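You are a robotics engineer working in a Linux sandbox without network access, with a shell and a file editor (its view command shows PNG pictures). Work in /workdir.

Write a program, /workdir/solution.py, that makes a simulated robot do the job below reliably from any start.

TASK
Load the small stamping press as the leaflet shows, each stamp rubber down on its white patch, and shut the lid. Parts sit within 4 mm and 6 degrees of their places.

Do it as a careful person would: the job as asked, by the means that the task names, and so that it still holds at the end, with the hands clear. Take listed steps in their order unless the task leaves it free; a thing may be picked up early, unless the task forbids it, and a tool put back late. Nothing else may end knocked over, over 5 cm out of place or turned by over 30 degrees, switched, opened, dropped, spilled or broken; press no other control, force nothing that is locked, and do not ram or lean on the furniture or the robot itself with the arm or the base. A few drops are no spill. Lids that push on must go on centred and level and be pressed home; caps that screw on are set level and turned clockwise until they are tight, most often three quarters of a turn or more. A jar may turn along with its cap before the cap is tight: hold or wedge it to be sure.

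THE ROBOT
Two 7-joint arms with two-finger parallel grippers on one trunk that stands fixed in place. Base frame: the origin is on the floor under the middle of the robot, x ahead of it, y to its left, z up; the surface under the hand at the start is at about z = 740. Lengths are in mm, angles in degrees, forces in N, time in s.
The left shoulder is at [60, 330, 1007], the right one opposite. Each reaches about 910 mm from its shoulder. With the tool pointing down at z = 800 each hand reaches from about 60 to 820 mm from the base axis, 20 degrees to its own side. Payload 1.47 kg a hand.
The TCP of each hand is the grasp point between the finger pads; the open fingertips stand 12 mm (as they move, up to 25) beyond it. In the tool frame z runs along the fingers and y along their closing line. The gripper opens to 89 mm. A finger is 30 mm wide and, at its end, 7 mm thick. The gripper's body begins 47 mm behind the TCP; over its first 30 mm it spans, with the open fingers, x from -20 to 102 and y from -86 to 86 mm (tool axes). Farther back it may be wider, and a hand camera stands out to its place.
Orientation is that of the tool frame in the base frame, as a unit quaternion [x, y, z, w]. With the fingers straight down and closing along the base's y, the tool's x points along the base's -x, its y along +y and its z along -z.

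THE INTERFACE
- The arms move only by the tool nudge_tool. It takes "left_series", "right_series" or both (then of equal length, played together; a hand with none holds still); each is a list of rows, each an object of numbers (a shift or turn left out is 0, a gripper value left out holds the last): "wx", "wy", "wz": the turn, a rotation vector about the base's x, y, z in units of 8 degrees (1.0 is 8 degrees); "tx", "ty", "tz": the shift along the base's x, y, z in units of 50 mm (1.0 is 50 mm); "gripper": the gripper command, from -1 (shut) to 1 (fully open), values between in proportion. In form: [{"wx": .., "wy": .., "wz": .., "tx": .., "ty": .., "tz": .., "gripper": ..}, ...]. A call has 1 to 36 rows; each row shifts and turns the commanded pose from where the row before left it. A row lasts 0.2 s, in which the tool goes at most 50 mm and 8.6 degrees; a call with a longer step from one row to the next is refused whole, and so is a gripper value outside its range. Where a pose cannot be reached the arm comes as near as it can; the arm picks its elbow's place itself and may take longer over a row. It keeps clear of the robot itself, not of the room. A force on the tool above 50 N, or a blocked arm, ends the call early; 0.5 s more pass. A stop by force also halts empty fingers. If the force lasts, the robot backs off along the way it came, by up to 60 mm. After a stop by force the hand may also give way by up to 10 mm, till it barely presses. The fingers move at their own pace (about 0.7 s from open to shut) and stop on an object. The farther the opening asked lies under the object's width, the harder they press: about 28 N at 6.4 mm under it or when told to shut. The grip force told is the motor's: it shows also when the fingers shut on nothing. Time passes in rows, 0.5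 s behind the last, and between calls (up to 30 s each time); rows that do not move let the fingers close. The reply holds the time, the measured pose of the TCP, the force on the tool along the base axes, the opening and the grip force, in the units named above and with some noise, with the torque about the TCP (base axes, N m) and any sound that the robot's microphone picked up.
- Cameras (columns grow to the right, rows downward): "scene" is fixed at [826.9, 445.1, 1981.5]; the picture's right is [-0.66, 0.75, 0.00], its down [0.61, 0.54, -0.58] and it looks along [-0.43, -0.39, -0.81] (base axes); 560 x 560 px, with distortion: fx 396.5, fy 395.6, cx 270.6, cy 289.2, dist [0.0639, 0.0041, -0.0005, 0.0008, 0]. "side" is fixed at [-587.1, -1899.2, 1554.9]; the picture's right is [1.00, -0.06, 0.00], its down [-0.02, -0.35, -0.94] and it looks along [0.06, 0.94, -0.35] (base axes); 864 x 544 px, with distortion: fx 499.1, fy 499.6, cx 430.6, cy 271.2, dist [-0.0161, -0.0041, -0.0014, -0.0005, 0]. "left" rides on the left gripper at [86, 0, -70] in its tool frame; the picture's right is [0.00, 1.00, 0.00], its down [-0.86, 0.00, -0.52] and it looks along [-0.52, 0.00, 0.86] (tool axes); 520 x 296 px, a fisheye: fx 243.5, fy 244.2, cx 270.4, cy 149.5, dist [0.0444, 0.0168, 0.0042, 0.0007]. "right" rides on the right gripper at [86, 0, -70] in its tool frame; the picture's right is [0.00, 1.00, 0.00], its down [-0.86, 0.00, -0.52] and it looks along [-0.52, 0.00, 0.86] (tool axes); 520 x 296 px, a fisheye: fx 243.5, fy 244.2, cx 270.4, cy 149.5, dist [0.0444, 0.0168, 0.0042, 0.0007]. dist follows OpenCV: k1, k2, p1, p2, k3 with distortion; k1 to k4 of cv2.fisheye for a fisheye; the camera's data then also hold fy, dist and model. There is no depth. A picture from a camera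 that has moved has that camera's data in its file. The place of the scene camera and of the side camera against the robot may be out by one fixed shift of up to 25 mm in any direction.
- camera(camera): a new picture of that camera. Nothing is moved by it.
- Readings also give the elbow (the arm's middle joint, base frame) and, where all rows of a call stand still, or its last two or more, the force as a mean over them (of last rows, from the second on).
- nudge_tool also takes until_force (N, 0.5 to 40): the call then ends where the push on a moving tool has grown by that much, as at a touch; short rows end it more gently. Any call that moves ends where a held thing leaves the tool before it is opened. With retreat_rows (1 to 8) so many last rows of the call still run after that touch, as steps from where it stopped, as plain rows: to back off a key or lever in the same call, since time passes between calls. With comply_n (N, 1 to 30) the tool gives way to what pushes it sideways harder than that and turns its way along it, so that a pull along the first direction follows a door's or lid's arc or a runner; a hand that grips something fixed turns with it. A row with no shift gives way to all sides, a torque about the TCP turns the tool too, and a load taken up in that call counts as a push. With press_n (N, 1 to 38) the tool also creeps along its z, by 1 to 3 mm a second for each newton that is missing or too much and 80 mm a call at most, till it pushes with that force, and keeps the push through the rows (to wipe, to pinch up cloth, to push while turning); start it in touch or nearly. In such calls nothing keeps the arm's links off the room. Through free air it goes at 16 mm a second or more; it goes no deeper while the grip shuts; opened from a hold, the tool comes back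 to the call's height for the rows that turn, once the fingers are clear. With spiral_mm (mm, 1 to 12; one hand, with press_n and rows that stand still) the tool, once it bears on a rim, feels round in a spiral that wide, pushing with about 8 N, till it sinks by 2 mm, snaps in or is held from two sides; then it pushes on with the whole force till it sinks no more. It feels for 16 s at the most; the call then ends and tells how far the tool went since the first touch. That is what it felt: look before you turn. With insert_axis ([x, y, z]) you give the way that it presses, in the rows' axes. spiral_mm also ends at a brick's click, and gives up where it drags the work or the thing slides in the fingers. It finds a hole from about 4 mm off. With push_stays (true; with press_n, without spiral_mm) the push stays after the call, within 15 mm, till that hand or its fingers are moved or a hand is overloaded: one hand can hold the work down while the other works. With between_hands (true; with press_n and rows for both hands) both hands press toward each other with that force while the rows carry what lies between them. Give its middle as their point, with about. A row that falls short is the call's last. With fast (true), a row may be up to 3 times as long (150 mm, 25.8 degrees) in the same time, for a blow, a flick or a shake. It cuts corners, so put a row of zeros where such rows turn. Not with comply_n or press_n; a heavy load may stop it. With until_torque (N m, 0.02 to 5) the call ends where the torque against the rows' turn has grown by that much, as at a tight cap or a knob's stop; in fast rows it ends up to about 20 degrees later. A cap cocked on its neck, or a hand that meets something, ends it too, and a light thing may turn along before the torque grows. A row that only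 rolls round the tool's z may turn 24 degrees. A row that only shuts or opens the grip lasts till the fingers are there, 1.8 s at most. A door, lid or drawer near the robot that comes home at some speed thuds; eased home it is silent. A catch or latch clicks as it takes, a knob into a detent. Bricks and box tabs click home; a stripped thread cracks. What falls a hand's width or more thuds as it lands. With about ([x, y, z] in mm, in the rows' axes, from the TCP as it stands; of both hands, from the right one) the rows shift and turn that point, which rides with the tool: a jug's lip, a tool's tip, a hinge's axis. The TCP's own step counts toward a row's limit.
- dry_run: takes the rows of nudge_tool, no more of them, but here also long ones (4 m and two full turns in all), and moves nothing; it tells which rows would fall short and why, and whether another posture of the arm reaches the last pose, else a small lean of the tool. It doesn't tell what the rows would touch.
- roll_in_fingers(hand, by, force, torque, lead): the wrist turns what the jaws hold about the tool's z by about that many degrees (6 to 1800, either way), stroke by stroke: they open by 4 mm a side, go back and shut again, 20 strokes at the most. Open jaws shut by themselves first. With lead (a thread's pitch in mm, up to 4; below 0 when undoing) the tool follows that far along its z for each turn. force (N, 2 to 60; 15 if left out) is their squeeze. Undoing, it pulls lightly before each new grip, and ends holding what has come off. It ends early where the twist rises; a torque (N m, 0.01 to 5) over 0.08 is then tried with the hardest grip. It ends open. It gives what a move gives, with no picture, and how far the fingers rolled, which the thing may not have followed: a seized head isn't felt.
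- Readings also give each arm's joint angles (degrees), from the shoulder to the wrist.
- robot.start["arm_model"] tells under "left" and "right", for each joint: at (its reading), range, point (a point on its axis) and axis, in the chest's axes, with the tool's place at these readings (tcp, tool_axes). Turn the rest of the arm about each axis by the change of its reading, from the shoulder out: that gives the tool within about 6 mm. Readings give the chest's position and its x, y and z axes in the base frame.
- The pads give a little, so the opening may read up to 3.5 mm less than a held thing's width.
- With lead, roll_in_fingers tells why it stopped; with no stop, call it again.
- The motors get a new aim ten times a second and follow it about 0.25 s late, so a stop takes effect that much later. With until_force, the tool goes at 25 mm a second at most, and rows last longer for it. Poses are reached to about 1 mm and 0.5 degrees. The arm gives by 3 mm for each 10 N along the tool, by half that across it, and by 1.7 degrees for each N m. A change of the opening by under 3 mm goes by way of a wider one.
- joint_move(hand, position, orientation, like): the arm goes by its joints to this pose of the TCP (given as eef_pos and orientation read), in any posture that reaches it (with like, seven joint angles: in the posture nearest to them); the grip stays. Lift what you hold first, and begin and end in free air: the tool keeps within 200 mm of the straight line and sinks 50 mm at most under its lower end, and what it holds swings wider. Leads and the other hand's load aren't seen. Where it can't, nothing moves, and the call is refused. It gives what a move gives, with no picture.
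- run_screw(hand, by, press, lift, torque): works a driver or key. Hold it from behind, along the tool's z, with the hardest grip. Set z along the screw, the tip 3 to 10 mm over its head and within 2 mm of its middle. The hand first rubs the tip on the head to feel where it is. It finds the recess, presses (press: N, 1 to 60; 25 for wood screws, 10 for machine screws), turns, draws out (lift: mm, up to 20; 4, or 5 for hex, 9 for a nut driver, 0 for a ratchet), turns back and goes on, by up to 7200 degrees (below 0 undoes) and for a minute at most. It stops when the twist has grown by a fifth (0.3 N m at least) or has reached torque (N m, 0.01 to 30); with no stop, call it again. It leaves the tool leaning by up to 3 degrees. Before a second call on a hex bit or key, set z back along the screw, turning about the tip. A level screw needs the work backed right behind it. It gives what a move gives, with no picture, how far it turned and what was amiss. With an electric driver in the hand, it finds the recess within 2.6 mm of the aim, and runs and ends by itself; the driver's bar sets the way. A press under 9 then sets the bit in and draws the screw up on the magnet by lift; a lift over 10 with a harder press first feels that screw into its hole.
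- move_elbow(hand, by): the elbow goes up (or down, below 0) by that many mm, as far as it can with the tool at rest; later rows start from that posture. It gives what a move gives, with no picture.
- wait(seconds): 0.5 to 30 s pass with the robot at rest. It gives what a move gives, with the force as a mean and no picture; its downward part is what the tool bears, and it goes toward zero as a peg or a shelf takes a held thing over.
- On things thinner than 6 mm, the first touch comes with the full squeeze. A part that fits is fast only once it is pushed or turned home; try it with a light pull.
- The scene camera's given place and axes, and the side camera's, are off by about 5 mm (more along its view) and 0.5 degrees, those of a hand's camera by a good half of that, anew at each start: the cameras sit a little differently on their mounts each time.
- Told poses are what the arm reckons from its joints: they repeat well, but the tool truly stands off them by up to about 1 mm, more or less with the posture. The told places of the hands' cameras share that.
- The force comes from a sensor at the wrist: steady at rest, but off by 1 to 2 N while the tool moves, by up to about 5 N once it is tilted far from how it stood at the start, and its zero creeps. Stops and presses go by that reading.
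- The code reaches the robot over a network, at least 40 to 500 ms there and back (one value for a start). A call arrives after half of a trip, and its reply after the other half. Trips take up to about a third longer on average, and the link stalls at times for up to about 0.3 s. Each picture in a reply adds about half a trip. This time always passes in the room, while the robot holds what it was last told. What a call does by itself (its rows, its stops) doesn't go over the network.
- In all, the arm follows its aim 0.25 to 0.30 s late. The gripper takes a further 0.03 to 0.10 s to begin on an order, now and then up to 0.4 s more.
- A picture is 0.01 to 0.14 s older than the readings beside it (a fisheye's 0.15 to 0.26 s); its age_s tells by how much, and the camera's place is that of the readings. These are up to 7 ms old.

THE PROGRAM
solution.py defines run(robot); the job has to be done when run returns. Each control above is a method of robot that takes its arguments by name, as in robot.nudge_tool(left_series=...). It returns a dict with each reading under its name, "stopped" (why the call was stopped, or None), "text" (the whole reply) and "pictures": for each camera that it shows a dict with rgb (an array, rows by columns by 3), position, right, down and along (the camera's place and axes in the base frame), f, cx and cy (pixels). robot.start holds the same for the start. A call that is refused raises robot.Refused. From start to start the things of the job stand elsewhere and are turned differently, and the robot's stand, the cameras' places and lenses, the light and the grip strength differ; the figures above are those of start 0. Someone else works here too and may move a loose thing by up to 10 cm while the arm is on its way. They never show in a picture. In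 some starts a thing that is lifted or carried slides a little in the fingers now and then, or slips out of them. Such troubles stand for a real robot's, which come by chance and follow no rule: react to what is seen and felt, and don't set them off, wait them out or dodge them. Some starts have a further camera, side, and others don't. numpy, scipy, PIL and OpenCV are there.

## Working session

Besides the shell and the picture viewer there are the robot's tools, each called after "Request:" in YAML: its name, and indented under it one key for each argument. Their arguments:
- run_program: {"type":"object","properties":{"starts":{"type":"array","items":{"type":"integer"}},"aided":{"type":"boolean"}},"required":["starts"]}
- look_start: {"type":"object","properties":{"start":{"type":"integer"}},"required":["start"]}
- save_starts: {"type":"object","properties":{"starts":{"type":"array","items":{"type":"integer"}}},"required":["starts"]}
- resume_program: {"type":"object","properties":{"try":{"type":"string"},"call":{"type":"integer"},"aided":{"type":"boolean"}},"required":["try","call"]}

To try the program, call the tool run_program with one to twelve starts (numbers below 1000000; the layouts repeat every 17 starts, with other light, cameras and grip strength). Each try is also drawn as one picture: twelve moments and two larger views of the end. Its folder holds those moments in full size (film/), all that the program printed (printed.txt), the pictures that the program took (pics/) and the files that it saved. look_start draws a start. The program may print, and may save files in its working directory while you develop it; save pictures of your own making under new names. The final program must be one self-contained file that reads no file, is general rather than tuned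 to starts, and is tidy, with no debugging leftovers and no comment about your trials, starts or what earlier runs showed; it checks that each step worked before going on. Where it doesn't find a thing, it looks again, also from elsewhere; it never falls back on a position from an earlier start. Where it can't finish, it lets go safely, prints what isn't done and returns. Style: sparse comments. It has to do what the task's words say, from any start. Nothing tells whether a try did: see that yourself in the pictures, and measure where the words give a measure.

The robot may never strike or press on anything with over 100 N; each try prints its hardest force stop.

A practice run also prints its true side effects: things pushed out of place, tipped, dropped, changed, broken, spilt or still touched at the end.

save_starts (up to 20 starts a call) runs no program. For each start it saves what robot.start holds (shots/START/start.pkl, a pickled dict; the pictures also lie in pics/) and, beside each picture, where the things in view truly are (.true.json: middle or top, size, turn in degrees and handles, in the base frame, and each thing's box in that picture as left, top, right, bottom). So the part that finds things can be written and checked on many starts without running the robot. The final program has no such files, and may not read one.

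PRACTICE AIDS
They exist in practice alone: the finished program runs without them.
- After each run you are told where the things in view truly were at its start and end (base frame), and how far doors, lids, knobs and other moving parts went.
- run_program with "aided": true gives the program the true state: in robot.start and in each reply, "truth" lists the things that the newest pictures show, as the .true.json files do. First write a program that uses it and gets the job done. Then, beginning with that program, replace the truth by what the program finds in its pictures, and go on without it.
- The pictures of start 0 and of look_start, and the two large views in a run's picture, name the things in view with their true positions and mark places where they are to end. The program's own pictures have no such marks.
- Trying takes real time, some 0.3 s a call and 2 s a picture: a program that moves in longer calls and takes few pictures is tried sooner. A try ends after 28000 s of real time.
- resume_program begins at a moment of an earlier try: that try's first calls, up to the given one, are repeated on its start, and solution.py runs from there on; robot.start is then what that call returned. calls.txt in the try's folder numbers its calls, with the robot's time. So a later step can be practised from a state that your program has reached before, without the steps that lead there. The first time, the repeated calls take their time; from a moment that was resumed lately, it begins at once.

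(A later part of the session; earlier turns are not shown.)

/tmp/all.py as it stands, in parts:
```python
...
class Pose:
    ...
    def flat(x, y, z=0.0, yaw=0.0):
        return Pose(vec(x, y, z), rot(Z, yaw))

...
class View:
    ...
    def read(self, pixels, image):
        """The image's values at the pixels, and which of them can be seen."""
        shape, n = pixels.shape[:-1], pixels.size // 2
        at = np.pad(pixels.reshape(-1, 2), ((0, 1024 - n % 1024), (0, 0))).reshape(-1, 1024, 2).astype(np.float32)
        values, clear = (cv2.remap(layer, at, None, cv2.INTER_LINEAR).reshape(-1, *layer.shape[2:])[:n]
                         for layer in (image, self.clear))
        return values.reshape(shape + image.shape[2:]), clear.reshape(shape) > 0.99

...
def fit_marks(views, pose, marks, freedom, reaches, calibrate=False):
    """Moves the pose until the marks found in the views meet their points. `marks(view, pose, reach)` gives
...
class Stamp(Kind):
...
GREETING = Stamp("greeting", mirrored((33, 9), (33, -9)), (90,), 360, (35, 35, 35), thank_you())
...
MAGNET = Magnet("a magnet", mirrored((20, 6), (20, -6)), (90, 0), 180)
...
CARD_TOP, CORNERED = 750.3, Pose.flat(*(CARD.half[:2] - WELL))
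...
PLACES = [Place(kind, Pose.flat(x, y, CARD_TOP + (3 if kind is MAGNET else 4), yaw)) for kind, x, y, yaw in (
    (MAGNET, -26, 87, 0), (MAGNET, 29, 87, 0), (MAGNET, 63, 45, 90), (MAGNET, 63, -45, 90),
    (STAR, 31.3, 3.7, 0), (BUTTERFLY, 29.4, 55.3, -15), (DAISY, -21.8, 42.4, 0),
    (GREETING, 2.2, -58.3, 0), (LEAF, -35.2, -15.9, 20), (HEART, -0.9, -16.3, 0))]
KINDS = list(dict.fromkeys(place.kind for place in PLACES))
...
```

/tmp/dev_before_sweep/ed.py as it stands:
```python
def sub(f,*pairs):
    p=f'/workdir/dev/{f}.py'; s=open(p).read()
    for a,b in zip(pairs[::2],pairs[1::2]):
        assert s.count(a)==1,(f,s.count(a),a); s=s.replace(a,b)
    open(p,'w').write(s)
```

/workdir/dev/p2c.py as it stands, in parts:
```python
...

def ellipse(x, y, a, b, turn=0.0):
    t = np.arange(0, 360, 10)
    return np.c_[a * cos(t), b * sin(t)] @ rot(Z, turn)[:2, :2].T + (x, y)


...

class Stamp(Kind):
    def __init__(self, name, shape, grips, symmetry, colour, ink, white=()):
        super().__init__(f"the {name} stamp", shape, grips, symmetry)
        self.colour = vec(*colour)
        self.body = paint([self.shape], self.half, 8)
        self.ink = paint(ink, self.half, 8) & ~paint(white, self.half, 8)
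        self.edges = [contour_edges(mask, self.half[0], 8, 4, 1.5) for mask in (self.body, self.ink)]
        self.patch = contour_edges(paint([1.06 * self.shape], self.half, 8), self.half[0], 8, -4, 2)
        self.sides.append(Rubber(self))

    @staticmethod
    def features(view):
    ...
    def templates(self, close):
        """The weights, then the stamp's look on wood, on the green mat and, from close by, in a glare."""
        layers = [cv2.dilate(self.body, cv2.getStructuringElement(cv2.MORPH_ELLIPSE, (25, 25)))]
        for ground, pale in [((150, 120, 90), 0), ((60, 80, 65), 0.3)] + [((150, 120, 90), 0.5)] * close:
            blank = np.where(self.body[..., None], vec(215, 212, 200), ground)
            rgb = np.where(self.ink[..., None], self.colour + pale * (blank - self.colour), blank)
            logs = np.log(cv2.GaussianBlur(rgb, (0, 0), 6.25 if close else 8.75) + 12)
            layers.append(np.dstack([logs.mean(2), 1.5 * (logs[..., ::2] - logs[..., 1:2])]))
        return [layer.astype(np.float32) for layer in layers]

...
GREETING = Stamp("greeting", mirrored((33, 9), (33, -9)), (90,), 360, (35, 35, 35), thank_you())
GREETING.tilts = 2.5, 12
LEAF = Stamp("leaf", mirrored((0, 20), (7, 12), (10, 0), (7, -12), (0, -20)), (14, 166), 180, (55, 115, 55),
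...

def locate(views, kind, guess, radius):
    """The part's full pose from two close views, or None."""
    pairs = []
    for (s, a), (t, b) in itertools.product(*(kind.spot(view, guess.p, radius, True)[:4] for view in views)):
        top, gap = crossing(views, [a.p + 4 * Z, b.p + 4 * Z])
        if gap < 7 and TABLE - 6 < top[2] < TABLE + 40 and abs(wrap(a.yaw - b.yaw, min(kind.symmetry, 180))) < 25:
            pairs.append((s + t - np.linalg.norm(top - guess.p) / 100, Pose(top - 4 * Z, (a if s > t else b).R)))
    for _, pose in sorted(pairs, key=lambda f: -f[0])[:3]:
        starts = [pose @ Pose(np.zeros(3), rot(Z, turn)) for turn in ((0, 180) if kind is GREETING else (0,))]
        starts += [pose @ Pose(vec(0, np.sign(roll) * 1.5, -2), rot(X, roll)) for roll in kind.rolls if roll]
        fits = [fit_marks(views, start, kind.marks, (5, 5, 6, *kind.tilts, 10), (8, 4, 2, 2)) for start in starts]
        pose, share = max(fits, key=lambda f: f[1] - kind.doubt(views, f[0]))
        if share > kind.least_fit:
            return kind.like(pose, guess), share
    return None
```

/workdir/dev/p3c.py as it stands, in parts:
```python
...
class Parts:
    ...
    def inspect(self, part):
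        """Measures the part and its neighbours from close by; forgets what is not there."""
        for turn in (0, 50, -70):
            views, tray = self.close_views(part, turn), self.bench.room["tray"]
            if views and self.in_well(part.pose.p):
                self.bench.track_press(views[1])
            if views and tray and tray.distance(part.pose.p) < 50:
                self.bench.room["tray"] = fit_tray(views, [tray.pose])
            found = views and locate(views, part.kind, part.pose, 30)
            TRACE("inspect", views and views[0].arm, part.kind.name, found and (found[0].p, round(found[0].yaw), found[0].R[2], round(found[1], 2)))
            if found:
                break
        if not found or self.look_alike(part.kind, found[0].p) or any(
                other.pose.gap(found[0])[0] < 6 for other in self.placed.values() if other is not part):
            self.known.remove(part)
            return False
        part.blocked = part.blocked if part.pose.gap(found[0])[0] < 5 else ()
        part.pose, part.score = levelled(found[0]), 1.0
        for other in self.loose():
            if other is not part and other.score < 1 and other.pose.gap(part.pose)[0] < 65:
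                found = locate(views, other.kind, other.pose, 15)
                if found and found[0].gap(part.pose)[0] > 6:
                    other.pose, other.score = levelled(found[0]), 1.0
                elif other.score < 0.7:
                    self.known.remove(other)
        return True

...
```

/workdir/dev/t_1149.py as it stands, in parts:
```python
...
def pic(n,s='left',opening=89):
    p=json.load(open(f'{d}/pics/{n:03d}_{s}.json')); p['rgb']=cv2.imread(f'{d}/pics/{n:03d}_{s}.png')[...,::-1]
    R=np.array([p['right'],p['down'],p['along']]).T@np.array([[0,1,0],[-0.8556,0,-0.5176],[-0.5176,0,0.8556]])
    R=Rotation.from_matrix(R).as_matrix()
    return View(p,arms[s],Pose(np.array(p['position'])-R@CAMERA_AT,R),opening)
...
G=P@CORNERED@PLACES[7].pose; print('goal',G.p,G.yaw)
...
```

```bash
cd /workdir; cat dev/ed.py; cat final.sh; python3 - <<'E'
exec(open('/workdir/dev/ed.py').read())
sub('p2c','''class Stamp(Kind):
    def __init__''','''class Stamp(Kind):
    grounds = (WOOD, 0), (MAT, 0.3)

    def __init__''',
'''        """The weights, then the stamp's look on wood, on the green mat and, from close by, in a glare."""''',
'''        """The weights, then the stamp's look on each ground and, from close by, in a glare."""''',
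'''in [((150, 120, 90), 0), ((60, 80, 65), 0.3)] + [((150, 120, 90), 0.5)] * close:''','''in [*self.grounds] + [(WOOD, 0.5)] * close:''',
'''def ellipse(x, y, a, b, turn=0.0):''','''WOOD, MAT, PRINT = (150, 120, 90), (60, 80, 65), (175, 135, 180)


def ellipse(x, y, a, b, turn=0.0):''',
'''GREETING.tilts = 2.5, 12''','''GREETING.tilts, GREETING.grounds = (2.5, 12), (*Stamp.grounds, (PRINT, 0))''',
'''def locate(views, kind, guess, radius):
    """The part's full pose from two close views, or None."""''','''def locate(views, kind, guess, radius, measured=False):
    """The part's full pose from two close views, or None. Where it was measured before, its edges will do."""''',
'''    for _, pose in sorted(pairs, key=lambda f: -f[0])[:3]:
''','''    matches = [(pose, kind.least_fit) for _, pose in sorted(pairs, key=lambda f: -f[0])[:3]]
    for pose, least in matches + [(guess, 0.85)] * measured:
''',
'''        if share > kind.least_fit:''','''        if share > least:''')
sub('p3c','''locate(views, part.kind, part.pose, 30)''','''locate(views, part.kind, part.pose, 30, part.score == 1)''')
E
grep -n "\bWOOD\b\|\bMAT\b\|\bPRINT\b" dev/p*.py; grep -n "class Part\b" -A12 dev/p*.py
```

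```text
def sub(f,*pairs):
    p=f'/workdir/dev/{f}.py'; s=open(p).read()
    for a,b in zip(pairs[::2],pairs[1::2]):
        assert s.count(a)==1,(f,s.count(a),a); s=s.replace(a,b)
    open(p,'w').write(s)
cd /workdir; cat dev/p1.py dev/p2a.py dev/p2.py dev/p2c.py dev/p2d.py dev/p2e.py dev/p3*.py | grep -v '^ *TRACE(' > solution.py; python3 -c "import ast;ast.parse(open('solution.py').read())"; wc -l solution.py
dev/p2c.py:5:WOOD, MAT, PRINT = (150, 120, 90), (60, 80, 65), (175, 135, 180)
dev/p2c.py:91:    grounds = (WOOD, 0), (MAT, 0.3)
dev/p2c.py:110:        for ground, pale in [*self.grounds] + [(WOOD, 0.5)] * close:
dev/p2c.py:222:GREETING.tilts, GREETING.grounds = (2.5, 12), (*Stamp.grounds, (PRINT, 0))
dev/p2e.py:57:class Part:
dev/p2e.py-58-    kind: Kind
dev/p2e.py-59-    pose: Pose
dev/p2e.py-60-    score: float = 1.0
dev/p2e.py-61-    blocked: tuple = ()
dev/p2e.py-62-    doubted: bool = False
dev/p2e.py-63-
dev/p2e.py-64-    @property
dev/p2e.py-65-    def on_side(self):
dev/p2e.py-66-        return abs(self.pose.R[2, 1]) > 0.7
dev/p2e.py-67-
dev/p2e.py-68-    @property
dev/p2e.py-69-    def upturned(self):
```

```bash
cd /workdir; python3 - <<'E'
exec(open('/workdir/dev/ed.py').read())
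sub('p3c','''locate(views, part.kind, part.pose, 30, part.score == 1)''','''locate(views, part.kind, part.pose, 30, part.score == 1 and part.kind is not MAGNET)''')
E
cat > dev/t_1149d.py <<'E'
__name__='x'
exec(open('/workdir/dev/t_1149.py').read())
for a,b in ((773,776),(779,782),(785,788)):
    vs=[pic(a),pic(b)]
    for m in (False,True):
        t=time.time(); r=locate(vs,GREETING,G@Pose.flat(1.5,-1,0,2),30,m); print(a,m,r and ((r[0].p-G.p).round(1),round(r[0].yaw-G.yaw,1),r[1]),round(time.time()-t,1))
print('edge fit at each place, per stamp kind (rows: views; empty patches first)')
for a,b in ((478,481),(550,553),(559,562),(773,776),(779,782)):
    vs=[pic(a),pic(b)]
    for k in KINDS[1:]:
        out=[]
        for place in PLACES[4:]:
            g=P@CORNERED@place.pose
            out.append(max(fit_marks(vs,g,s.marks,(5,5,6,*s.tilts,10),(8,4,2,2))[1] for s in k.sides[:1]))
        print(a,k.name[4:8],np.round(out,2))
E
python3 dev/t_1149d.py
```

```text
[405.35  -2.82  -0.  ] 79.21532332225743 0.8253706754530478 [-1.32 -0.1   1.13 -0.09  0.03 -0.19] [1.05 1.   0.94]
goal [477.34 -32.62 754.3 ] 79.21532332225743
773 False (array([-0.5, -0.2,  0.9]), -0.0, np.float64(0.978)) 1.8
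773 True (array([-0.5, -0.2,  0.9]), -0.0, np.float64(0.978)) 1.5
779 False (array([-0.4, -0.1,  0.3]), -0.1, np.float64(0.978)) 1.6
779 True (array([-0.4, -0.1,  0.3]), -0.1, np.float64(0.978)) 1.5
785 False None 1.2
785 True (array([-0.5,  0.2,  1. ]), -0.0, np.float64(0.966)) 1.5
edge fit at each place, per stamp kind (rows: views; empty patches first)
478 star [0.5  0.24 0.24 0.43 0.21 0.24]
478 butt [0.26 0.45 0.25 0.39 0.24 0.24]
478 dais [0.2  0.17 0.27 0.27 0.27 0.18]
478 gree [0.21 0.17 0.17 0.36 0.21 0.16]
478 leaf [0.33 0.13 0.3  0.21 0.24 0.34]
478 hear [0.25 0.28 0.37 0.41 0.26 0.53]
550 star [0.5  0.24 0.17 0.16 0.19 0.23]
550 butt [0.25 0.42 0.15 0.26 0.24 0.23]
550 dais [0.22 0.26 0.27 0.2  0.23 0.16]
550 gree [0.16 0.17 0.16 0.38 0.21 0.13]
550 leaf [0.13 0.11 0.1  0.2  0.27 0.14]
550 hear [0.22 0.25 0.19 0.24 0.23 0.53]
559 star [0.52 0.37 0.32 0.16 0.23 0.31]
559 butt [0.28 0.41 0.26 0.16 0.24 0.21]
559 dais [0.21 0.39 0.27 0.12 0.18 0.17]
559 gree [0.16 0.27 0.19 0.41 0.21 0.14]
559 leaf [0.14 0.26 0.25 0.1  0.24 0.14]
559 hear [0.21 0.35 0.26 0.11 0.22 0.53]
773 star [0.97 0.39 0.38 0.35 0.33 0.32]
773 butt [0.4  0.96 0.33 0.4  0.42 0.39]
773 dais [0.31 0.36 1.   0.27 0.22 0.2 ]
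773 gree [0.23 0.26 0.26 0.98 0.22 0.19]
773 leaf [0.24 0.25 0.3  0.31 0.96 0.17]
773 hear [0.35 0.45 0.44 0.38 0.35 1.  ]
779 star [0.96 0.49 0.45 0.38 0.38 0.33]
779 butt [0.44 0.97 0.37 0.37 0.4  0.32]
779 dais [0.33 0.46 0.99 0.29 0.24 0.2 ]
779 gree [0.22 0.35 0.38 0.98 0.24 0.27]
779 leaf [0.27 0.29 0.29 0.26 0.97 0.19]
779 hear [0.37 0.47 0.51 0.39 0.44 1.  ]
```

```bash
cd /workdir; sh final.sh; python3 dev/lint.py; awk 'length>120' solution.py | wc -l; cp solution.py /tmp/solution_final_g.py; diff /tmp/solution_final_f.py solution.py
```

```text
2269 solution.py
once: ['__add__', '__matmul__']
undefined: {'trouble'}
doubt 866 unused {'pose', 'views'}
templates 926 unused {'close'}
templates 950 unused {'close'}
attr never read: set()
0
784a785,787
> WOOD, MAT, PRINT = (150, 120, 90), (60, 80, 65), (175, 135, 180)
> 
> 
867a871,872
>     grounds = (WOOD, 0), (MAT, 0.3)
> 
883c888
<         """The weights, then the stamp's look on wood, on the green mat and, from close by, in a glare."""
---
>         """The weights, then the stamp's look on each ground and, from close by, in a glare."""
885c890
<         for ground, pale in [((150, 120, 90), 0), ((60, 80, 65), 0.3)] + [((150, 120, 90), 0.5)] * close:
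---
>         for ground, pale in [*self.grounds] + [(WOOD, 0.5)] * close:
997c1002
< GREETING.tilts = 2.5, 12
---
> GREETING.tilts, GREETING.grounds = (2.5, 12), (*Stamp.grounds, (PRINT, 0))
1013,1014c1018,1019
< def locate(views, kind, guess, radius):
<     """The part's full pose from two close views, or None."""
---
> def locate(views, kind, guess, radius, measured=False):
>     """The part's full pose from two close views, or None. Where it was measured before, its edges will do."""
1020c1025,1026
<     for _, pose in sorted(pairs, key=lambda f: -f[0])[:3]:
---
>     matches = [(pose, kind.least_fit) for _, pose in sorted(pairs, key=lambda f: -f[0])[:3]]
>     for pose, least in matches + [(guess, 0.85)] * measured:
1025c1031
<         if share > kind.least_fit:
---
>         if share > least:
1855c1861
<             found = views and locate(views, part.kind, part.pose, 30)
---
>             found = views and locate(views, part.kind, part.pose, 30, part.score == 1 and part.kind is not MAGNET)
```

Request:
run_program:
  starts: [1159,1160,1161,1162,1163,1164,1165,1166,1167,1168,1169,1170]

```text
start 1159: the program ran to its end; ended at 992 s after 588 calls; force stops 0; side effects: none; picture: runs/121_start1159/film.png
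truly, at the start (base frame, mm): small stamping press middle [501.0, -25.0, 749.0], turned 129.0 degrees; daisy rubber stamp middle [695.0, 362.0, 752.0], turned 90.0 degrees; butterfly rubber stamp middle [695.0, 298.0, 752.0], turned 90.0 degrees; star rubber stamp middle [696.0, 234.0, 752.0], turned 90.0 degrees; leaf rubber stamp middle [628.0, 370.0, 752.0], turned 90.0 degrees; heart rubber stamp middle [627.0, 322.0, 752.0], turned 90.0 degrees; greeting rubber stamp middle [628.0, 248.0, 752.0], turned 90.0 degrees; teal magnet middle [472.0, 434.0, 744.0], turned 150.0 degrees; teal magnet middle [580.0, 421.0, 744.0], turned -23.0 degrees; teal magnet middle [698.0, 107.0, 744.0], turned -117.0 degrees; teal magnet middle [438.0, 375.0, 744.0], turned -105.0 degrees; lilac card panel middle [581.0, -286.0, 803.0], turned -93.0 degrees; magnetic grid sheet middle [579.0, -326.0, 820.0], turned -93.0 degrees; thick foam pad middle [577.0, -366.0, 820.0], turned 87.0 degrees; sheet holder middle [579.0, -326.0, 756.0], turned -93.0 degrees; small press lid middle [382.0, 122.0, 760.0], turned to 178.0 degrees (shut 0.0, open 178.0)
truly, at the end (base frame, mm): small stamping press middle [501.0, -25.0, 749.0], turned 129.0 degrees; daisy rubber stamp middle [510.0, -75.0, 754.0], turned -51.0 degrees; butterfly rubber stamp middle [466.0, -41.0, 754.0], turned -66.0 degrees; star rubber stamp middle [505.0, -9.0, 754.0], turned -51.0 degrees; leaf rubber stamp middle [563.0, -48.0, 754.0], turned -30.0 degrees; heart rubber stamp middle [542.0, -21.0, 754.0], turned -51.0 degrees; greeting rubber stamp middle [572.0, 7.0, 754.0], turned -51.0 degrees; teal magnet middle [442.0, -64.0, 753.0], turned 129.0 degrees; teal magnet middle [454.0, -9.0, 753.0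], turned 39.0 degrees; teal magnet middle [524.0, 47.0, 753.0], turned -141.0 degrees; teal magnet middle [476.0, -106.0, 753.0], turned -51.0 degrees; lilac card panel middle [528.0, -30.0, 750.0], turned 129.0 degrees; magnetic grid sheet middle [504.0, -28.0, 749.0], turned 129.0 degrees; thick foam pad middle [503.0, -27.0, 746.0], turned 129.0 degrees; small press lid middle [504.0, -28.0, 761.0], turned to -0.2 degrees (shut 0.0, open 178.0); sheet holder middle [579.0, -326.0, 756.0], turned -93.0 degrees
truly, parts that move: small press lid turns from 0 (shut) to 178 (open) degrees: 178 at the start, -0.3 to 178 on the way, -0.2 at the end
The press is loaded and shut.

start 1160: the program ran to its end; ended at 930 s after 615 calls; force stops 0; side effects: none; picture: runs/121_start1160/film.png
truly, at the start (base frame, mm): small stamping press middle [579.0, -95.0, 749.0], turned 160.0 degrees; daisy rubber stamp middle [745.0, 262.0, 752.0], turned 90.0 degrees; butterfly rubber stamp middle [745.0, 198.0, 752.0], turned 90.0 degrees; star rubber stamp middle [746.0, 134.0, 752.0], turned 90.0 degrees; leaf rubber stamp middle [678.0, 270.0, 752.0], turned 90.0 degrees; heart rubber stamp middle [677.0, 222.0, 752.0], turned 90.0 degrees; greeting rubber stamp middle [678.0, 148.0, 752.0], turned 90.0 degrees; teal magnet middle [490.0, 216.0, 744.0], turned -36.0 degrees; teal magnet middle [818.0, 175.0, 744.0], turned -98.0 degrees; teal magnet middle [596.0, 347.0, 744.0], turned -79.0 degrees; teal magnet middle [520.0, 339.0, 744.0], turned -15.0 degrees; lilac card panel middle [698.0, -392.0, 803.0], turned -96.0 degrees; magnetic grid sheet middle [693.0, -432.0, 820.0], turned -96.0 degrees; thick foam pad middle [689.0, -472.0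, 820.0], turned 84.0 degrees; small press lid middle [400.0, -31.0, 760.0], turned to 178.0 degrees (shut 0.0, open 178.0); stamp board middle [660.0, 200.0, 744.0], turned -90.0 degrees
truly, at the end (base frame, mm): small stamping press middle [578.0, -95.0, 749.0], turned 160.0 degrees; daisy rubber stamp middle [610.0, -134.0, 754.0], turned -20.0 degrees; butterfly rubber stamp middle [558.0, -129.0, 754.0], turned -35.0 degrees; star rubber stamp middle [573.0, -80.0, 754.0], turned -20.0 degrees; leaf rubber stamp middle [643.0, -83.0, 754.0], turned 1.0 degrees; heart rubber stamp middle [611.0, -71.0, 754.0], turned -19.0 degrees; greeting rubber stamp middle [621.0, -31.0, 754.0], turned -20.0 degrees; teal magnet middle [559.0, -22.0, 753.0], turned -110.0 degrees; teal magnet middle [600.0, -177.0, 753.0], turned 161.0 degrees; teal magnet middle [530.0, -107.0, 753.0], turned -109.0 degrees; teal magnet middle [547.0, -159.0, 753.0], turned -19.0 degrees; lilac card panel middle [604.0, -86.0, 750.0], turned 160.0 degrees; magnetic grid sheet middle [582.0, -98.0, 749.0], turned 160.0 degrees; thick foam pad middle [581.0, -96.0, 746.0], turned 160.0 degrees; small press lid middle [583.0, -97.0, 761.0], turned to -0.2 degrees (shut 0.0, open 178.0); press leaflet middle [911.0, -90.0, 873.0], turned -88.0 degrees
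truly, parts that move: small press lid turns from 0 (shut) to 178 (open) degrees: 178 at the start, -0.2 to 178 on the way, -0.2 at the end
The press is loaded and shut.

start 1161: the program ran to its end; ended at 1153 s after 704 calls; force stops 0; side effects: none; picture: runs/121_start1161/film.png
truly, at the start (base frame, mm): small stamping press middle [678.0, -73.0, 749.0], turned -90.0 degrees; daisy rubber stamp middle [745.0, 262.0, 752.0], turned 90.0 degrees; butterfly rubber stamp middle [745.0, 198.0, 752.0], turned 90.0 degrees; star rubber stamp middle [746.0, 134.0, 752.0], turned 90.0 degrees; leaf rubber stamp middle [678.0, 270.0, 752.0], turned 90.0 degrees; heart rubber stamp middle [677.0, 222.0, 752.0], turned 90.0 degrees; greeting rubber stamp middle [678.0, 148.0, 752.0], turned 90.0 degrees; teal magnet middle [707.0, 355.0, 744.0], turned -148.0 degrees; teal magnet middle [523.0, 306.0, 744.0], turned -122.0 degrees; teal magnet middle [800.0, 170.0, 746.0], turned -96.0 degrees; teal magnet middle [552.0, 90.0, 751.0], turned 95.0 degrees; lilac card panel middle [639.0, -412.0, 803.0], turned -78.0 degrees; magnetic grid sheet middle [648.0, -451.0, 820.0], turned -78.0 degrees; thick foam pad middle [657.0, -490.0, 820.0], turned 102.0 degrees; small press lid middle [678.0, -262.0, 760.0], turned to 178.0 degrees (shut 0.0, open 178.0); stamp board middle [660.0, 200.0, 744.0], turned -90.0 degrees
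truly, at the end (base frame, mm): small stamping press middle [678.0, -73.0, 749.0], turned -90.0 degrees; daisy rubber stamp middle [703.0, -29.0, 754.0], turned 90.0 degrees; butterfly rubber stamp middle [715.0, -82.0, 754.0], turned 75.0 degrees; star rubber stamp middle [666.0, -82.0, 754.0], turned 90.0 degrees; leaf rubber stamp middle [644.0, -16.0, 754.0], turned 110.0 degrees; heart rubber stamp middle [644.0, -50.0, 754.0], turned 90.0 degrees; greeting rubber stamp middle [603.0, -54.0, 754.0], turned 90.0 degrees; teal magnet middle [749.0, -25.0, 753.0], turned 90.0 degrees; teal magnet middle [748.0, -78.0, 753.0], turned 90.0 degrees; teal magnet middle [616.0, -115.0, 753.0], turned 0.0 degrees; teal magnet middle [705.0, -115.0, 753.0], turned 180.0 degrees; lilac card panel middle [661.0, -51.0, 750.0], turned -90.0 degrees; magnetic grid sheet middle [678.0, -69.0, 749.0], turned -90.0 degrees; thick foam pad middle [678.0, -69.0, 746.0], turned -90.0 degrees; small press lid middle [678.0, -68.0, 761.0], turned to -0.2 degrees (shut 0.0, open 178.0); press leaflet middle [905.0, -85.0, 873.0], turned -90.0 degrees
truly, parts that move: small press lid turns from 0 (shut) to 178 (open) degrees: 178 at the start, -0.2 to 178 on the way, -0.2 at the end
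The press is loaded and shut.

start 1162: the program ran to its end; ended at 915 s after 554 calls; force stops 0; side effects: none; picture: runs/121_start1162/film.png
truly, at the start (base frame, mm): small stamping press middle [550.0, -2.0, 749.0], turned 92.0 degrees; daisy rubber stamp middle [745.0, 412.0, 752.0], turned 90.0 degrees; butterfly rubber stamp middle [745.0, 348.0, 752.0], turned 90.0 degrees; star rubber stamp middle [746.0, 284.0, 752.0], turned 90.0 degrees; leaf rubber stamp middle [678.0, 420.0, 752.0], turned 90.0 degrees; heart rubber stamp middle [677.0, 372.0, 752.0], turned 90.0 degrees; greeting rubber stamp middle [678.0, 298.0, 752.0], turned 90.0 degrees; teal magnet middle [619.0, 321.0, 752.0], turned -139.0 degrees; teal magnet middle [681.0, 517.0, 744.0], turned -50.0 degrees; teal magnet middle [581.0, 487.0, 744.0], turned 111.0 degrees; teal magnet middle [699.0, 100.0, 744.0], turned 105.0 degrees; lilac card panel middle [611.0, -245.0, 803.0], turned -67.0 degrees; magnetic grid sheet middle [627.0, -282.0, 820.0], turned -67.0 degrees; thick foam pad middle [642.0, -319.0, 820.0], turned 113.0 degrees; sheet holder middle [627.0, -282.0, 756.0], turned -67.0 degrees; small press lid middle [544.0, 188.0, 760.0], turned to 178.0 degrees (shut 0.0, open 178.0)
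truly, at the end (base frame, mm): small stamping press middle [550.0, -2.0, 749.0], turned 92.0 degrees; daisy rubber stamp middle [528.0, -46.0, 754.0], turned -88.0 degrees; butterfly rubber stamp middle [513.0, 5.0, 754.0], turned -103.0 degrees; star rubber stamp middle [563.0, 8.0, 754.0], turned -88.0 degrees; leaf rubber stamp middle [587.0, -57.0, 754.0], turned -68.0 degrees; heart rubber stamp middle [585.0, -22.0, 754.0], turned -88.0 degrees; greeting rubber stamp middle [628.0, -18.0, 754.0], turned -88.0 degrees; teal magnet middle [521.0, 41.0, 753.0], turned -178.0 degrees; teal magnet middle [611.0, 43.0, 753.0], turned 2.0 degrees; teal magnet middle [480.0, 3.0, 753.0], turned 92.0 degrees; teal magnet middle [482.0, -52.0, 753.0], turned 92.0 degrees; lilac card panel middle [569.0, -22.0, 750.0], turned 92.0 degrees; magnetic grid sheet middle [550.0, -6.0, 749.0], turned 92.0 degrees; thick foam pad middle [550.0, -6.0, 746.0], turned 92.0 degrees; small press lid middle [550.0, -6.0, 761.0], turned to -0.2 degrees (shut 0.0, open 178.0); sheet holder middle [626.0, -282.0, 756.0], turned -67.0 degrees
truly, parts that move: small press lid turns from 0 (shut) to 178 (open) degrees: 178 at the start, -0.2 to 178 on the way, -0.2 at the end
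The press is loaded and shut.

start 1163: the program ran to its end; ended at 1198 s after 684 calls; force stops 0; side effects: none; picture: runs/121_start1163/film.png
truly, at the start (base frame, mm): small stamping press middle [608.0, -35.0, 749.0], turned 171.0 degrees; daisy rubber stamp middle [695.0, 412.0, 752.0], turned 90.0 degrees; butterfly rubber stamp middle [695.0, 348.0, 752.0], turned 90.0 degrees; star rubber stamp middle [696.0, 284.0, 752.0], turned 90.0 degrees; leaf rubber stamp middle [628.0, 420.0, 752.0], turned 90.0 degrees; heart rubber stamp middle [627.0, 372.0, 752.0], turned 90.0 degrees; greeting rubber stamp middle [628.0, 298.0, 752.0], turned 90.0 degrees; teal magnet middle [525.0, 260.0, 752.0], turned -170.0 degrees; teal magnet middle [384.0, 363.0, 744.0], turned -1.0 degrees; teal magnet middle [450.0, 225.0, 744.0], turned 91.0 degrees; teal magnet middle [452.0, 85.0, 744.0], turned 56.0 degrees; lilac card panel middle [598.0, -253.0, 803.0], turned -77.0 degrees; magnetic grid sheet middle [607.0, -292.0, 820.0], turned -77.0 degrees; thick foam pad middle [615.0, -331.0, 820.0], turned 103.0 degrees; small press lid middle [421.0, -5.0, 760.0], turned to 178.0 degrees (shut 0.0, open 178.0); sheet holder middle [607.0, -292.0, 756.0], turned -77.0 degrees
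truly, at the end (base frame, mm): small stamping press middle [608.0, -34.0, 749.0], turned 171.0 degrees; daisy rubber stamp middle [646.0, -65.0, 754.0], turned -8.0 degrees; butterfly rubber stamp middle [594.0, -69.0, 754.0], turned -24.0 degrees; star rubber stamp middle [601.0, -21.0, 754.0], turned -8.0 degrees; leaf rubber stamp middle [669.0, -9.0, 754.0], turned 12.0 degrees; heart rubber stamp middle [635.0, -4.0, 754.0], turned -9.0 degrees; greeting rubber stamp middle [638.0, 37.0, 754.0], turned -8.0 degrees; teal magnet middle [589.0, -102.0, 753.0], turned 172.0 degrees; teal magnet middle [644.0, -110.0, 753.0], turned -9.0 degrees; teal magnet middle [562.0, -56.0, 753.0], turned 81.0 degrees; teal magnet middle [575.0, 33.0, 753.0], turned 82.0 degrees; lilac card panel middle [632.0, -20.0, 750.0], turned 171.0 degrees; magnetic grid sheet middle [612.0, -35.0, 749.0], turned 171.0 degrees; thick foam pad middle [611.0, -36.0, 746.0], turned 171.0 degrees; small press lid middle [613.0, -35.0, 761.0], turned to -0.2 degrees (shut 0.0, open 178.0); press leaflet middle [860.0, 79.0, 873.0], turned -89.0 degrees
truly, parts that move: small press lid turns from 0 (shut) to 178 (open) degrees: 178 at the start, -0.2 to 178 on the way, -0.2 at the end
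The press is loaded and shut.

start 1164: the program ran to its end; ended at 1032 s after 626 calls; force stops 0; side effects: none; picture: runs/121_start1164/film.png
truly, at the start (base frame, mm): small stamping press middle [524.0, -30.0, 749.0], turned 114.0 degrees; daisy rubber stamp middle [695.0, 362.0, 752.0], turned 90.0 degrees; butterfly rubber stamp middle [695.0, 298.0, 752.0], turned 90.0 degrees; star rubber stamp middle [696.0, 234.0, 752.0], turned 90.0 degrees; leaf rubber stamp middle [628.0, 370.0, 752.0], turned 90.0 degrees; heart rubber stamp middle [627.0, 322.0, 752.0], turned 90.0 degrees; greeting rubber stamp middle [628.0, 248.0, 752.0], turned 90.0 degrees; teal magnet middle [761.0, 440.0, 744.0], turned 138.0 degrees; teal magnet middle [723.0, 46.0, 744.0], turned -56.0 degrees; teal magnet middle [721.0, 110.0, 744.0], turned 83.0 degrees; teal magnet middle [678.0, 143.0, 744.0], turned 109.0 degrees; lilac card panel middle [578.0, -309.0, 803.0], turned -95.0 degrees; magnetic grid sheet middle [574.0, -349.0, 820.0], turned -95.0 degrees; thick foam pad middle [570.0, -389.0, 820.0], turned 85.0 degrees; small press lid middle [446.0, 143.0, 760.0], turned to 178.0 degrees (shut 0.0, open 178.0); sheet holder middle [574.0, -349.0, 756.0], turned -95.0 degrees
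truly, at the end (base frame, mm): small stamping press middle [524.0, -30.0, 749.0], turned 114.0 degrees; daisy rubber stamp middle [519.0, -81.0, 754.0], turned -65.0 degrees; butterfly rubber stamp middle [486.0, -38.0, 754.0], turned -80.0 degrees; star rubber stamp middle [531.0, -17.0, 754.0], turned -65.0 degrees; leaf rubber stamp middle [578.0, -68.0, 754.0], turned -45.0 degrees; heart rubber stamp middle [564.0, -37.0, 754.0], turned -65.0 degrees; greeting rubber stamp middle [601.0, -17.0, 754.0], turned -65.0 degrees; teal magnet middle [564.0, 34.0, 753.0], turned -155.0 degrees; teal magnet middle [457.0, -52.0, 753.0], turned -66.0 degrees; teal magnet middle [479.0, -101.0, 753.0], turned 114.0 degrees; teal magnet middle [482.0, -3.0, 753.0], turned 24.0 degrees; lilac card panel middle [549.0, -43.0, 750.0], turned 114.0 degrees; magnetic grid sheet middle [525.0, -34.0, 749.0], turned 114.0 degrees; thick foam pad middle [524.0, -33.0, 746.0], turned 114.0 degrees; small press lid middle [526.0, -35.0, 761.0], turned to -0.2 degrees (shut 0.0, open 178.0); press leaflet middle [855.0, 15.0, 873.0], turned -90.0 degrees
truly, parts that move: small press lid turns from 0 (shut) to 178 (open) degrees: 178 at the start, -0.2 to 178 on the way, -0.2 at the end
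The press is loaded and shut.

start 1165: the program ran to its end; ended at 885 s after 573 calls; force stops 0; side effects: none; picture: runs/121_start1165/film.png
truly, at the start (base frame, mm): small stamping press middle [555.0, 66.0, 749.0], turned -73.0 degrees; daisy rubber stamp middle [745.0, 412.0, 752.0], turned 90.0 degrees; butterfly rubber stamp middle [745.0, 348.0, 752.0], turned 90.0 degrees; star rubber stamp middle [746.0, 284.0, 752.0], turned 90.0 degrees; leaf rubber stamp middle [678.0, 420.0, 752.0], turned 90.0 degrees; heart rubber stamp middle [677.0, 372.0, 752.0], turned 90.0 degrees; greeting rubber stamp middle [678.0, 298.0, 752.0], turned 90.0 degrees; teal magnet middle [444.0, 241.0, 744.0], turned -154.0 degrees; teal magnet middle [683.0, 504.0, 744.0], turned 54.0 degrees; teal magnet middle [831.0, 427.0, 744.0], turned 144.0 degrees; teal magnet middle [530.0, 455.0, 750.0], turned 128.0 degrees; lilac card panel middle [638.0, -250.0, 803.0], turned -89.0 degrees; magnetic grid sheet middle [639.0, -290.0, 820.0], turned 91.0 degrees; thick foam pad middle [640.0, -330.0, 820.0], turned 92.0 degrees; small press lid middle [611.0, -115.0, 760.0], turned to 178.0 degrees (shut 0.0, open 178.0); sheet holder middle [639.0, -290.0, 756.0], turned -89.0 degrees
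truly, at the end (base frame, mm): small stamping press middle [555.0, 66.0, 749.0], turned -73.0 degrees; daisy rubber stamp middle [566.0, 113.0, 754.0], turned 107.0 degrees; butterfly rubber stamp middle [593.0, 68.0, 754.0], turned 92.0 degrees; star rubber stamp middle [545.0, 52.0, 754.0], turned 107.0 degrees; leaf rubber stamp middle [505.0, 109.0, 754.0], turned 128.0 degrees; heart rubber stamp middle [516.0, 77.0, 754.0], turned 107.0 degrees; greeting rubber stamp middle [476.0, 62.0, 754.0], turned 107.0 degrees; teal magnet middle [505.0, 5.0, 753.0], turned -163.0 degrees; teal magnet middle [623.0, 80.0, 753.0], turned 107.0 degrees; teal magnet middle [609.0, 133.0, 753.0], turned 107.0 degrees; teal magnet middle [594.0, 32.0, 753.0], turned -163.0 degrees; lilac card panel middle [531.0, 81.0, 750.0], turned -73.0 degrees; magnetic grid sheet middle [554.0, 70.0, 749.0], turned -73.0 degrees; thick foam pad middle [553.0, 68.0, 746.0], turned -73.0 degrees; small press lid middle [553.0, 70.0, 761.0], turned to -0.2 degrees (shut 0.0, open 178.0); stamp board middle [660.0, 350.0, 744.0], turned -90.0 degrees
truly, parts that move: small press lid turns from 0 (shut) to 178 (open) degrees: 178 at the start, -0.2 to 178 on the way, -0.2 at the end
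The press is loaded and shut.

start 1166: the program ran to its end; ended at 1255 s after 807 calls; force stops 0; side effects: none; picture: runs/121_start1166/film.png
truly, at the start (base frame, mm): small stamping press middle [406.0, 0.0, 749.0], turned 79.0 degrees; daisy rubber stamp middle [695.0, 412.0, 752.0], turned 90.0 degrees; butterfly rubber stamp middle [695.0, 348.0, 752.0], turned 90.0 degrees; star rubber stamp middle [697.0, 284.0, 752.0], turned 90.0 degrees; leaf rubber stamp middle [628.0, 420.0, 752.0], turned 90.0 degrees; heart rubber stamp middle [628.0, 372.0, 752.0], turned 90.0 degrees; greeting rubber stamp middle [628.0, 298.0, 752.0], turned 90.0 degrees; teal magnet middle [446.0, 205.0, 744.0], turned -30.0 degrees; teal magnet middle [756.0, 360.0, 744.0], turned -135.0 degrees; teal magnet middle [460.0, 282.0, 744.0], turned -84.0 degrees; teal magnet middle [384.0, 310.0, 744.0], turned 97.0 degrees; lilac card panel middle [579.0, -231.0, 803.0], turned -114.0 degrees; magnetic grid sheet middle [562.0, -268.0, 820.0], turned -114.0 degrees; thick foam pad middle [546.0, -304.0, 820.0], turned 66.0 degrees; small press lid middle [441.0, 187.0, 760.0], turned to 178.0 degrees (shut 0.0, open 178.0); sheet holder middle [562.0, -268.0, 756.0], turned -114.0 degrees
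truly, at the end (base frame, mm): small stamping press middle [406.0, 1.0, 749.0], turned 80.0 degrees; daisy rubber stamp middle [375.0, -37.0, 754.0], turned -100.0 degrees; butterfly rubber stamp middle [371.0, 14.0, 754.0], turned -114.0 degrees; star rubber stamp middle [421.0, 7.0, 754.0], turned -100.0 degrees; leaf rubber stamp middle [430.0, -61.0, 754.0], turned -80.0 degrees; heart rubber stamp middle [437.0, -27.0, 754.0], turned -100.0 degrees; greeting rubber stamp middle [478.0, -31.0, 754.0], turned -100.0 degrees; teal magnet middle [390.0, 47.0, 753.0], turned -10.0 degrees; teal magnet middle [330.0, -33.0, 753.0], turned -100.0 degrees; teal magnet middle [476.0, 32.0, 753.0], turned 170.0 degrees; teal magnet middle [338.0, 20.0, 753.0], turned 80.0 degrees; lilac card panel middle [420.0, -23.0, 750.0], turned 80.0 degrees; magnetic grid sheet middle [406.0, -3.0, 749.0], turned 80.0 degrees; thick foam pad middle [406.0, -3.0, 746.0], turned 80.0 degrees; small press lid middle [406.0, -4.0, 761.0], turned to -0.2 degrees (shut 0.0, open 178.0); sheet holder middle [562.0, -268.0, 756.0], turned -114.0 degrees
truly, parts that move: small press lid turns from 0 (shut) to 178 (open) degrees: 178 at the start, -0.2 to 178 on the way, -0.2 at the end
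The press is loaded and shut.

start 1167: the program ran to its end; ended at 1026 s after 604 calls; force stops 0; side effects: none; picture: runs/121_start1167/film.png
truly, at the start (base frame, mm): small stamping press middle [587.0, -175.0, 749.0], turned 165.0 degrees; daisy rubber stamp middle [695.0, 312.0, 752.0], turned 90.0 degrees; butterfly rubber stamp middle [695.0, 248.0, 752.0], turned 90.0 degrees; star rubber stamp middle [696.0, 184.0, 752.0], turned 90.0 degrees; leaf rubber stamp middle [628.0, 320.0, 752.0], turned 90.0 degrees; heart rubber stamp middle [627.0, 272.0, 752.0], turned 90.0 degrees; greeting rubber stamp middle [628.0, 198.0, 752.0], turned 90.0 degrees; teal magnet middle [493.0, 320.0, 752.0], turned 131.0 degrees; teal magnet middle [452.0, 63.0, 744.0], turned 148.0 degrees; teal magnet middle [643.0, 127.0, 748.0], turned 57.0 degrees; teal magnet middle [766.0, 303.0, 744.0], turned -90.0 degrees; lilac card panel middle [616.0, -370.0, 803.0], turned -98.0 degrees; magnetic grid sheet middle [610.0, -410.0, 820.0], turned -98.0 degrees; thick foam pad middle [605.0, -449.0, 820.0], turned 82.0 degrees; small press lid middle [404.0, -126.0, 760.0], turned to 178.0 degrees (shut 0.0, open 178.0); sheet holder middle [610.0, -410.0, 756.0], turned -98.0 degrees
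truly, at the end (base frame, mm): small stamping press middle [587.0, -175.0, 749.0], turned 165.0 degrees; daisy rubber stamp middle [622.0, -210.0, 754.0], turned -15.0 degrees; butterfly rubber stamp middle [569.0, -209.0, 754.0], turned -30.0 degrees; star rubber stamp middle [580.0, -162.0, 754.0], turned -15.0 degrees; leaf rubber stamp middle [650.0, -158.0, 754.0], turned 5.0 degrees; heart rubber stamp middle [616.0, -149.0, 754.0], turned -15.0 degrees; greeting rubber stamp middle [625.0, -107.0, 754.0], turned -15.0 degrees; teal magnet middle [539.0, -188.0, 753.0], turned 75.0 degrees; teal magnet middle [562.0, -103.0, 753.0], turned 74.0 degrees; teal magnet middle [563.0, -243.0, 753.0], turned -15.0 degrees; teal magnet middle [614.0, -256.0, 753.0], turned -15.0 degrees; lilac card panel middle [612.0, -164.0, 750.0], turned 165.0 degrees; magnetic grid sheet middle [591.0, -177.0, 749.0], turned 165.0 degrees; thick foam pad middle [589.0, -176.0, 746.0], turned 165.0 degrees; small press lid middle [591.0, -177.0, 761.0], turned to -0.2 degrees (shut 0.0, open 178.0); sheet holder middle [610.0, -410.0, 756.0], turned -98.0 degrees
truly, parts that move: small press lid turns from 0 (shut) to 178 (open) degrees: 178 at the start, -0.2 to 178 on the way, -0.2 at the end
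The press is loaded and shut.

start 1168: the program ran to its end; ended at 1021 s after 606 calls; force stops 0; side effects: none; picture: runs/121_start1168/film.png
truly, at the start (base frame, mm): small stamping press middle [604.0, -25.0, 749.0], turned 148.0 degrees; daisy rubber stamp middle [745.0, 362.0, 752.0], turned 90.0 degrees; butterfly rubber stamp middle [745.0, 298.0, 752.0], turned 90.0 degrees; star rubber stamp middle [746.0, 234.0, 752.0], turned 90.0 degrees; leaf rubber stamp middle [678.0, 370.0, 752.0], turned 90.0 degrees; heart rubber stamp middle [677.0, 322.0, 752.0], turned 90.0 degrees; greeting rubber stamp middle [678.0, 248.0, 752.0], turned 90.0 degrees; teal magnet middle [685.0, 167.0, 744.0], turned -113.0 degrees; teal magnet middle [825.0, 398.0, 744.0], turned 10.0 degrees; teal magnet middle [524.0, 368.0, 749.0], turned -140.0 degrees; teal magnet middle [395.0, 282.0, 744.0], turned -170.0 degrees; lilac card panel middle [666.0, -291.0, 803.0], turned -81.0 degrees; magnetic grid sheet middle [672.0, -330.0, 820.0], turned -81.0 degrees; thick foam pad middle [679.0, -370.0, 820.0], turned 99.0 degrees; small press lid middle [443.0, 76.0, 760.0], turned to 178.0 degrees (shut 0.0, open 178.0); stamp board middle [660.0, 300.0, 744.0], turned -90.0 degrees
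truly, at the end (base frame, mm): small stamping press middle [604.0, -25.0, 749.0], turned 148.0 degrees; daisy rubber stamp middle [628.0, -69.0, 754.0], turned -32.0 degrees; butterfly rubber stamp middle [578.0, -54.0, 754.0], turned -46.0 degrees; star rubber stamp middle [602.0, -10.0, 754.0], turned -30.0 degrees; leaf rubber stamp middle [669.0, -26.0, 754.0], turned -9.0 degrees; heart rubber stamp middle [640.0, -9.0, 754.0], turned -31.0 degrees; greeting rubber stamp middle [660.0, 29.0, 754.0], turned -31.0 degrees; teal magnet middle [607.0, -110.0, 753.0], turned -31.0 degrees; teal magnet middle [600.0, 50.0, 753.0], turned 59.0 degrees; teal magnet middle [554.0, -26.0, 753.0], turned -122.0 degrees; teal magnet middle [561.0, -81.0, 753.0], turned 149.0 degrees; lilac card panel middle [631.0, -21.0, 750.0], turned 148.0 degrees; magnetic grid sheet middle [607.0, -28.0, 749.0], turned 148.0 degrees; thick foam pad middle [606.0, -27.0, 746.0], turned 148.0 degrees; small press lid middle [608.0, -28.0, 761.0], turned to -0.2 degrees (shut 0.0, open 178.0); press leaflet middle [908.0, -41.0, 873.0], turned -88.0 degrees
truly, parts that move: small press lid turns from 0 (shut) to 178 (open) degrees: 178 at the start, -0.2 to 178 on the way, -0.2 at the end
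The press is loaded and shut.

start 1169: the program ran to its end; ended at 1209 s after 720 calls; force stops 0; side effects: none; picture: runs/121_start1169/film.png
truly, at the start (base frame, mm): small stamping press middle [589.0, -37.0, 749.0], turned 122.0 degrees; daisy rubber stamp middle [695.0, 362.0, 752.0], turned 90.0 degrees; butterfly rubber stamp middle [695.0, 298.0, 752.0], turned 90.0 degrees; star rubber stamp middle [697.0, 234.0, 752.0], turned 90.0 degrees; leaf rubber stamp middle [628.0, 370.0, 752.0], turned 90.0 degrees; heart rubber stamp middle [628.0, 322.0, 752.0], turned 90.0 degrees; greeting rubber stamp middle [628.0, 248.0, 752.0], turned 90.0 degrees; teal magnet middle [706.0, 423.0, 746.0], turned -171.0 degrees; teal magnet middle [385.0, 241.0, 744.0], turned -19.0 degrees; teal magnet middle [475.0, 304.0, 744.0], turned -86.0 degrees; teal magnet middle [606.0, 445.0, 744.0], turned 50.0 degrees; lilac card panel middle [646.0, -294.0, 803.0], turned -102.0 degrees; magnetic grid sheet middle [637.0, -333.0, 820.0], turned -102.0 degrees; thick foam pad middle [628.0, -372.0, 820.0], turned 78.0 degrees; small press lid middle [488.0, 124.0, 760.0], turned to 178.0 degrees (shut 0.0, open 178.0); sheet holder middle [637.0, -333.0, 756.0], turned -102.0 degrees
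truly, at the end (base frame, mm): small stamping press middle [589.0, -37.0, 749.0], turned 122.0 degrees; daisy rubber stamp middle [592.0, -87.0, 754.0], turned -58.0 degrees; butterfly rubber stamp middle [554.0, -50.0, 754.0], turned -73.0 degrees; star rubber stamp middle [595.0, -22.0, 754.0], turned -59.0 degrees; leaf rubber stamp middle [647.0, -68.0, 754.0], turned -38.0 degrees; heart rubber stamp middle [630.0, -38.0, 754.0], turned -58.0 degrees; greeting rubber stamp middle [663.0, -13.0, 754.0], turned -58.0 degrees; teal magnet middle [619.0, 33.0, 753.0], turned -148.0 degrees; teal magnet middle [542.0, -16.0, 753.0], turned 32.0 degrees; teal magnet middle [525.0, -69.0, 753.0], turned -58.0 degrees; teal magnet middle [554.0, -112.0, 753.0], turned 122.0 degrees; lilac card panel middle [615.0, -46.0, 750.0], turned 122.0 degrees; magnetic grid sheet middle [592.0, -40.0, 749.0], turned 122.0 degrees; thick foam pad middle [591.0, -39.0, 746.0], turned 122.0 degrees; small press lid middle [591.0, -41.0, 761.0], turned to -0.2 degrees (shut 0.0, open 178.0); press leaflet middle [852.0, 1.0, 873.0], turned -89.0 degrees
truly, parts that move: small press lid turns from 0 (shut) to 178 (open) degrees: 178 at the start, -0.2 to 178 on the way, -0.2 at the end
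The press is loaded and shut.

start 1170: the program ran to its end; ended at 1447 s after 820 calls; force stops 0; side effects: none; picture: runs/121_start1170/film.png
truly, at the start (base frame, mm): small stamping press middle [517.0, -57.0, 749.0], turned 106.0 degrees; daisy rubber stamp middle [695.0, 362.0, 752.0], turned 90.0 degrees; butterfly rubber stamp middle [695.0, 298.0, 752.0], turned 90.0 degrees; star rubber stamp middle [696.0, 234.0, 752.0], turned 90.0 degrees; leaf rubber stamp middle [628.0, 370.0, 752.0], turned 90.0 degrees; heart rubber stamp middle [627.0, 322.0, 752.0], turned 90.0 degrees; greeting rubber stamp middle [628.0, 248.0, 752.0], turned 90.0 degrees; teal magnet middle [432.0, 222.0, 744.0], turned 162.0 degrees; teal magnet middle [757.0, 316.0, 744.0], turned -126.0 degrees; teal magnet middle [552.0, 287.0, 752.0], turned -168.0 degrees; teal magnet middle [489.0, 284.0, 752.0], turned 50.0 degrees; lilac card panel middle [579.0, -277.0, 803.0], turned -90.0 degrees; magnetic grid sheet middle [578.0, -317.0, 820.0], turned -90.0 degrees; thick foam pad middle [578.0, -357.0, 820.0], turned 90.0 degrees; stamp board middle [610.0, 300.0, 744.0], turned -90.0 degrees; small press lid middle [464.0, 125.0, 760.0], turned to 178.0 degrees (shut 0.0, open 178.0)
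truly, at the end (base frame, mm): small stamping press middle [517.0, -57.0, 749.0], turned 107.0 degrees; daisy rubber stamp middle [506.0, -105.0, 754.0], turned -73.0 degrees; butterfly rubber stamp middle [479.0, -60.0, 754.0], turned -88.0 degrees; star rubber stamp middle [525.0, -45.0, 754.0], turned -74.0 degrees; leaf rubber stamp middle [566.0, -101.0, 754.0], turned -53.0 degrees; heart rubber stamp middle [555.0, -66.0, 754.0], turned -73.0 degrees; greeting rubber stamp middle [595.0, -53.0, 754.0], turned -73.0 degrees; teal magnet middle [564.0, 2.0, 753.0], turned -163.0 degrees; teal magnet middle [479.0, -24.0, 753.0], turned 17.0 degrees; teal magnet middle [447.0, -70.0, 753.0], turned 107.0 degrees; teal magnet middle [462.0, -122.0, 753.0], turned 106.0 degrees; lilac card panel middle [540.0, -72.0, 750.0], turned 107.0 degrees; magnetic grid sheet middle [518.0, -61.0, 749.0], turned 107.0 degrees; thick foam pad middle [517.0, -60.0, 746.0], turned 107.0 degrees; small press lid middle [518.0, -61.0, 761.0], turned to -0.2 degrees (shut 0.0, open 178.0); sheet holder middle [578.0, -317.0, 756.0], turned -90.0 degrees
truly, parts that move: small press lid turns from 0 (shut) to 178 (open) degrees: 178 at the start, -0.2 to 178 on the way, -0.2 at the end
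The press is loaded and shut.
```

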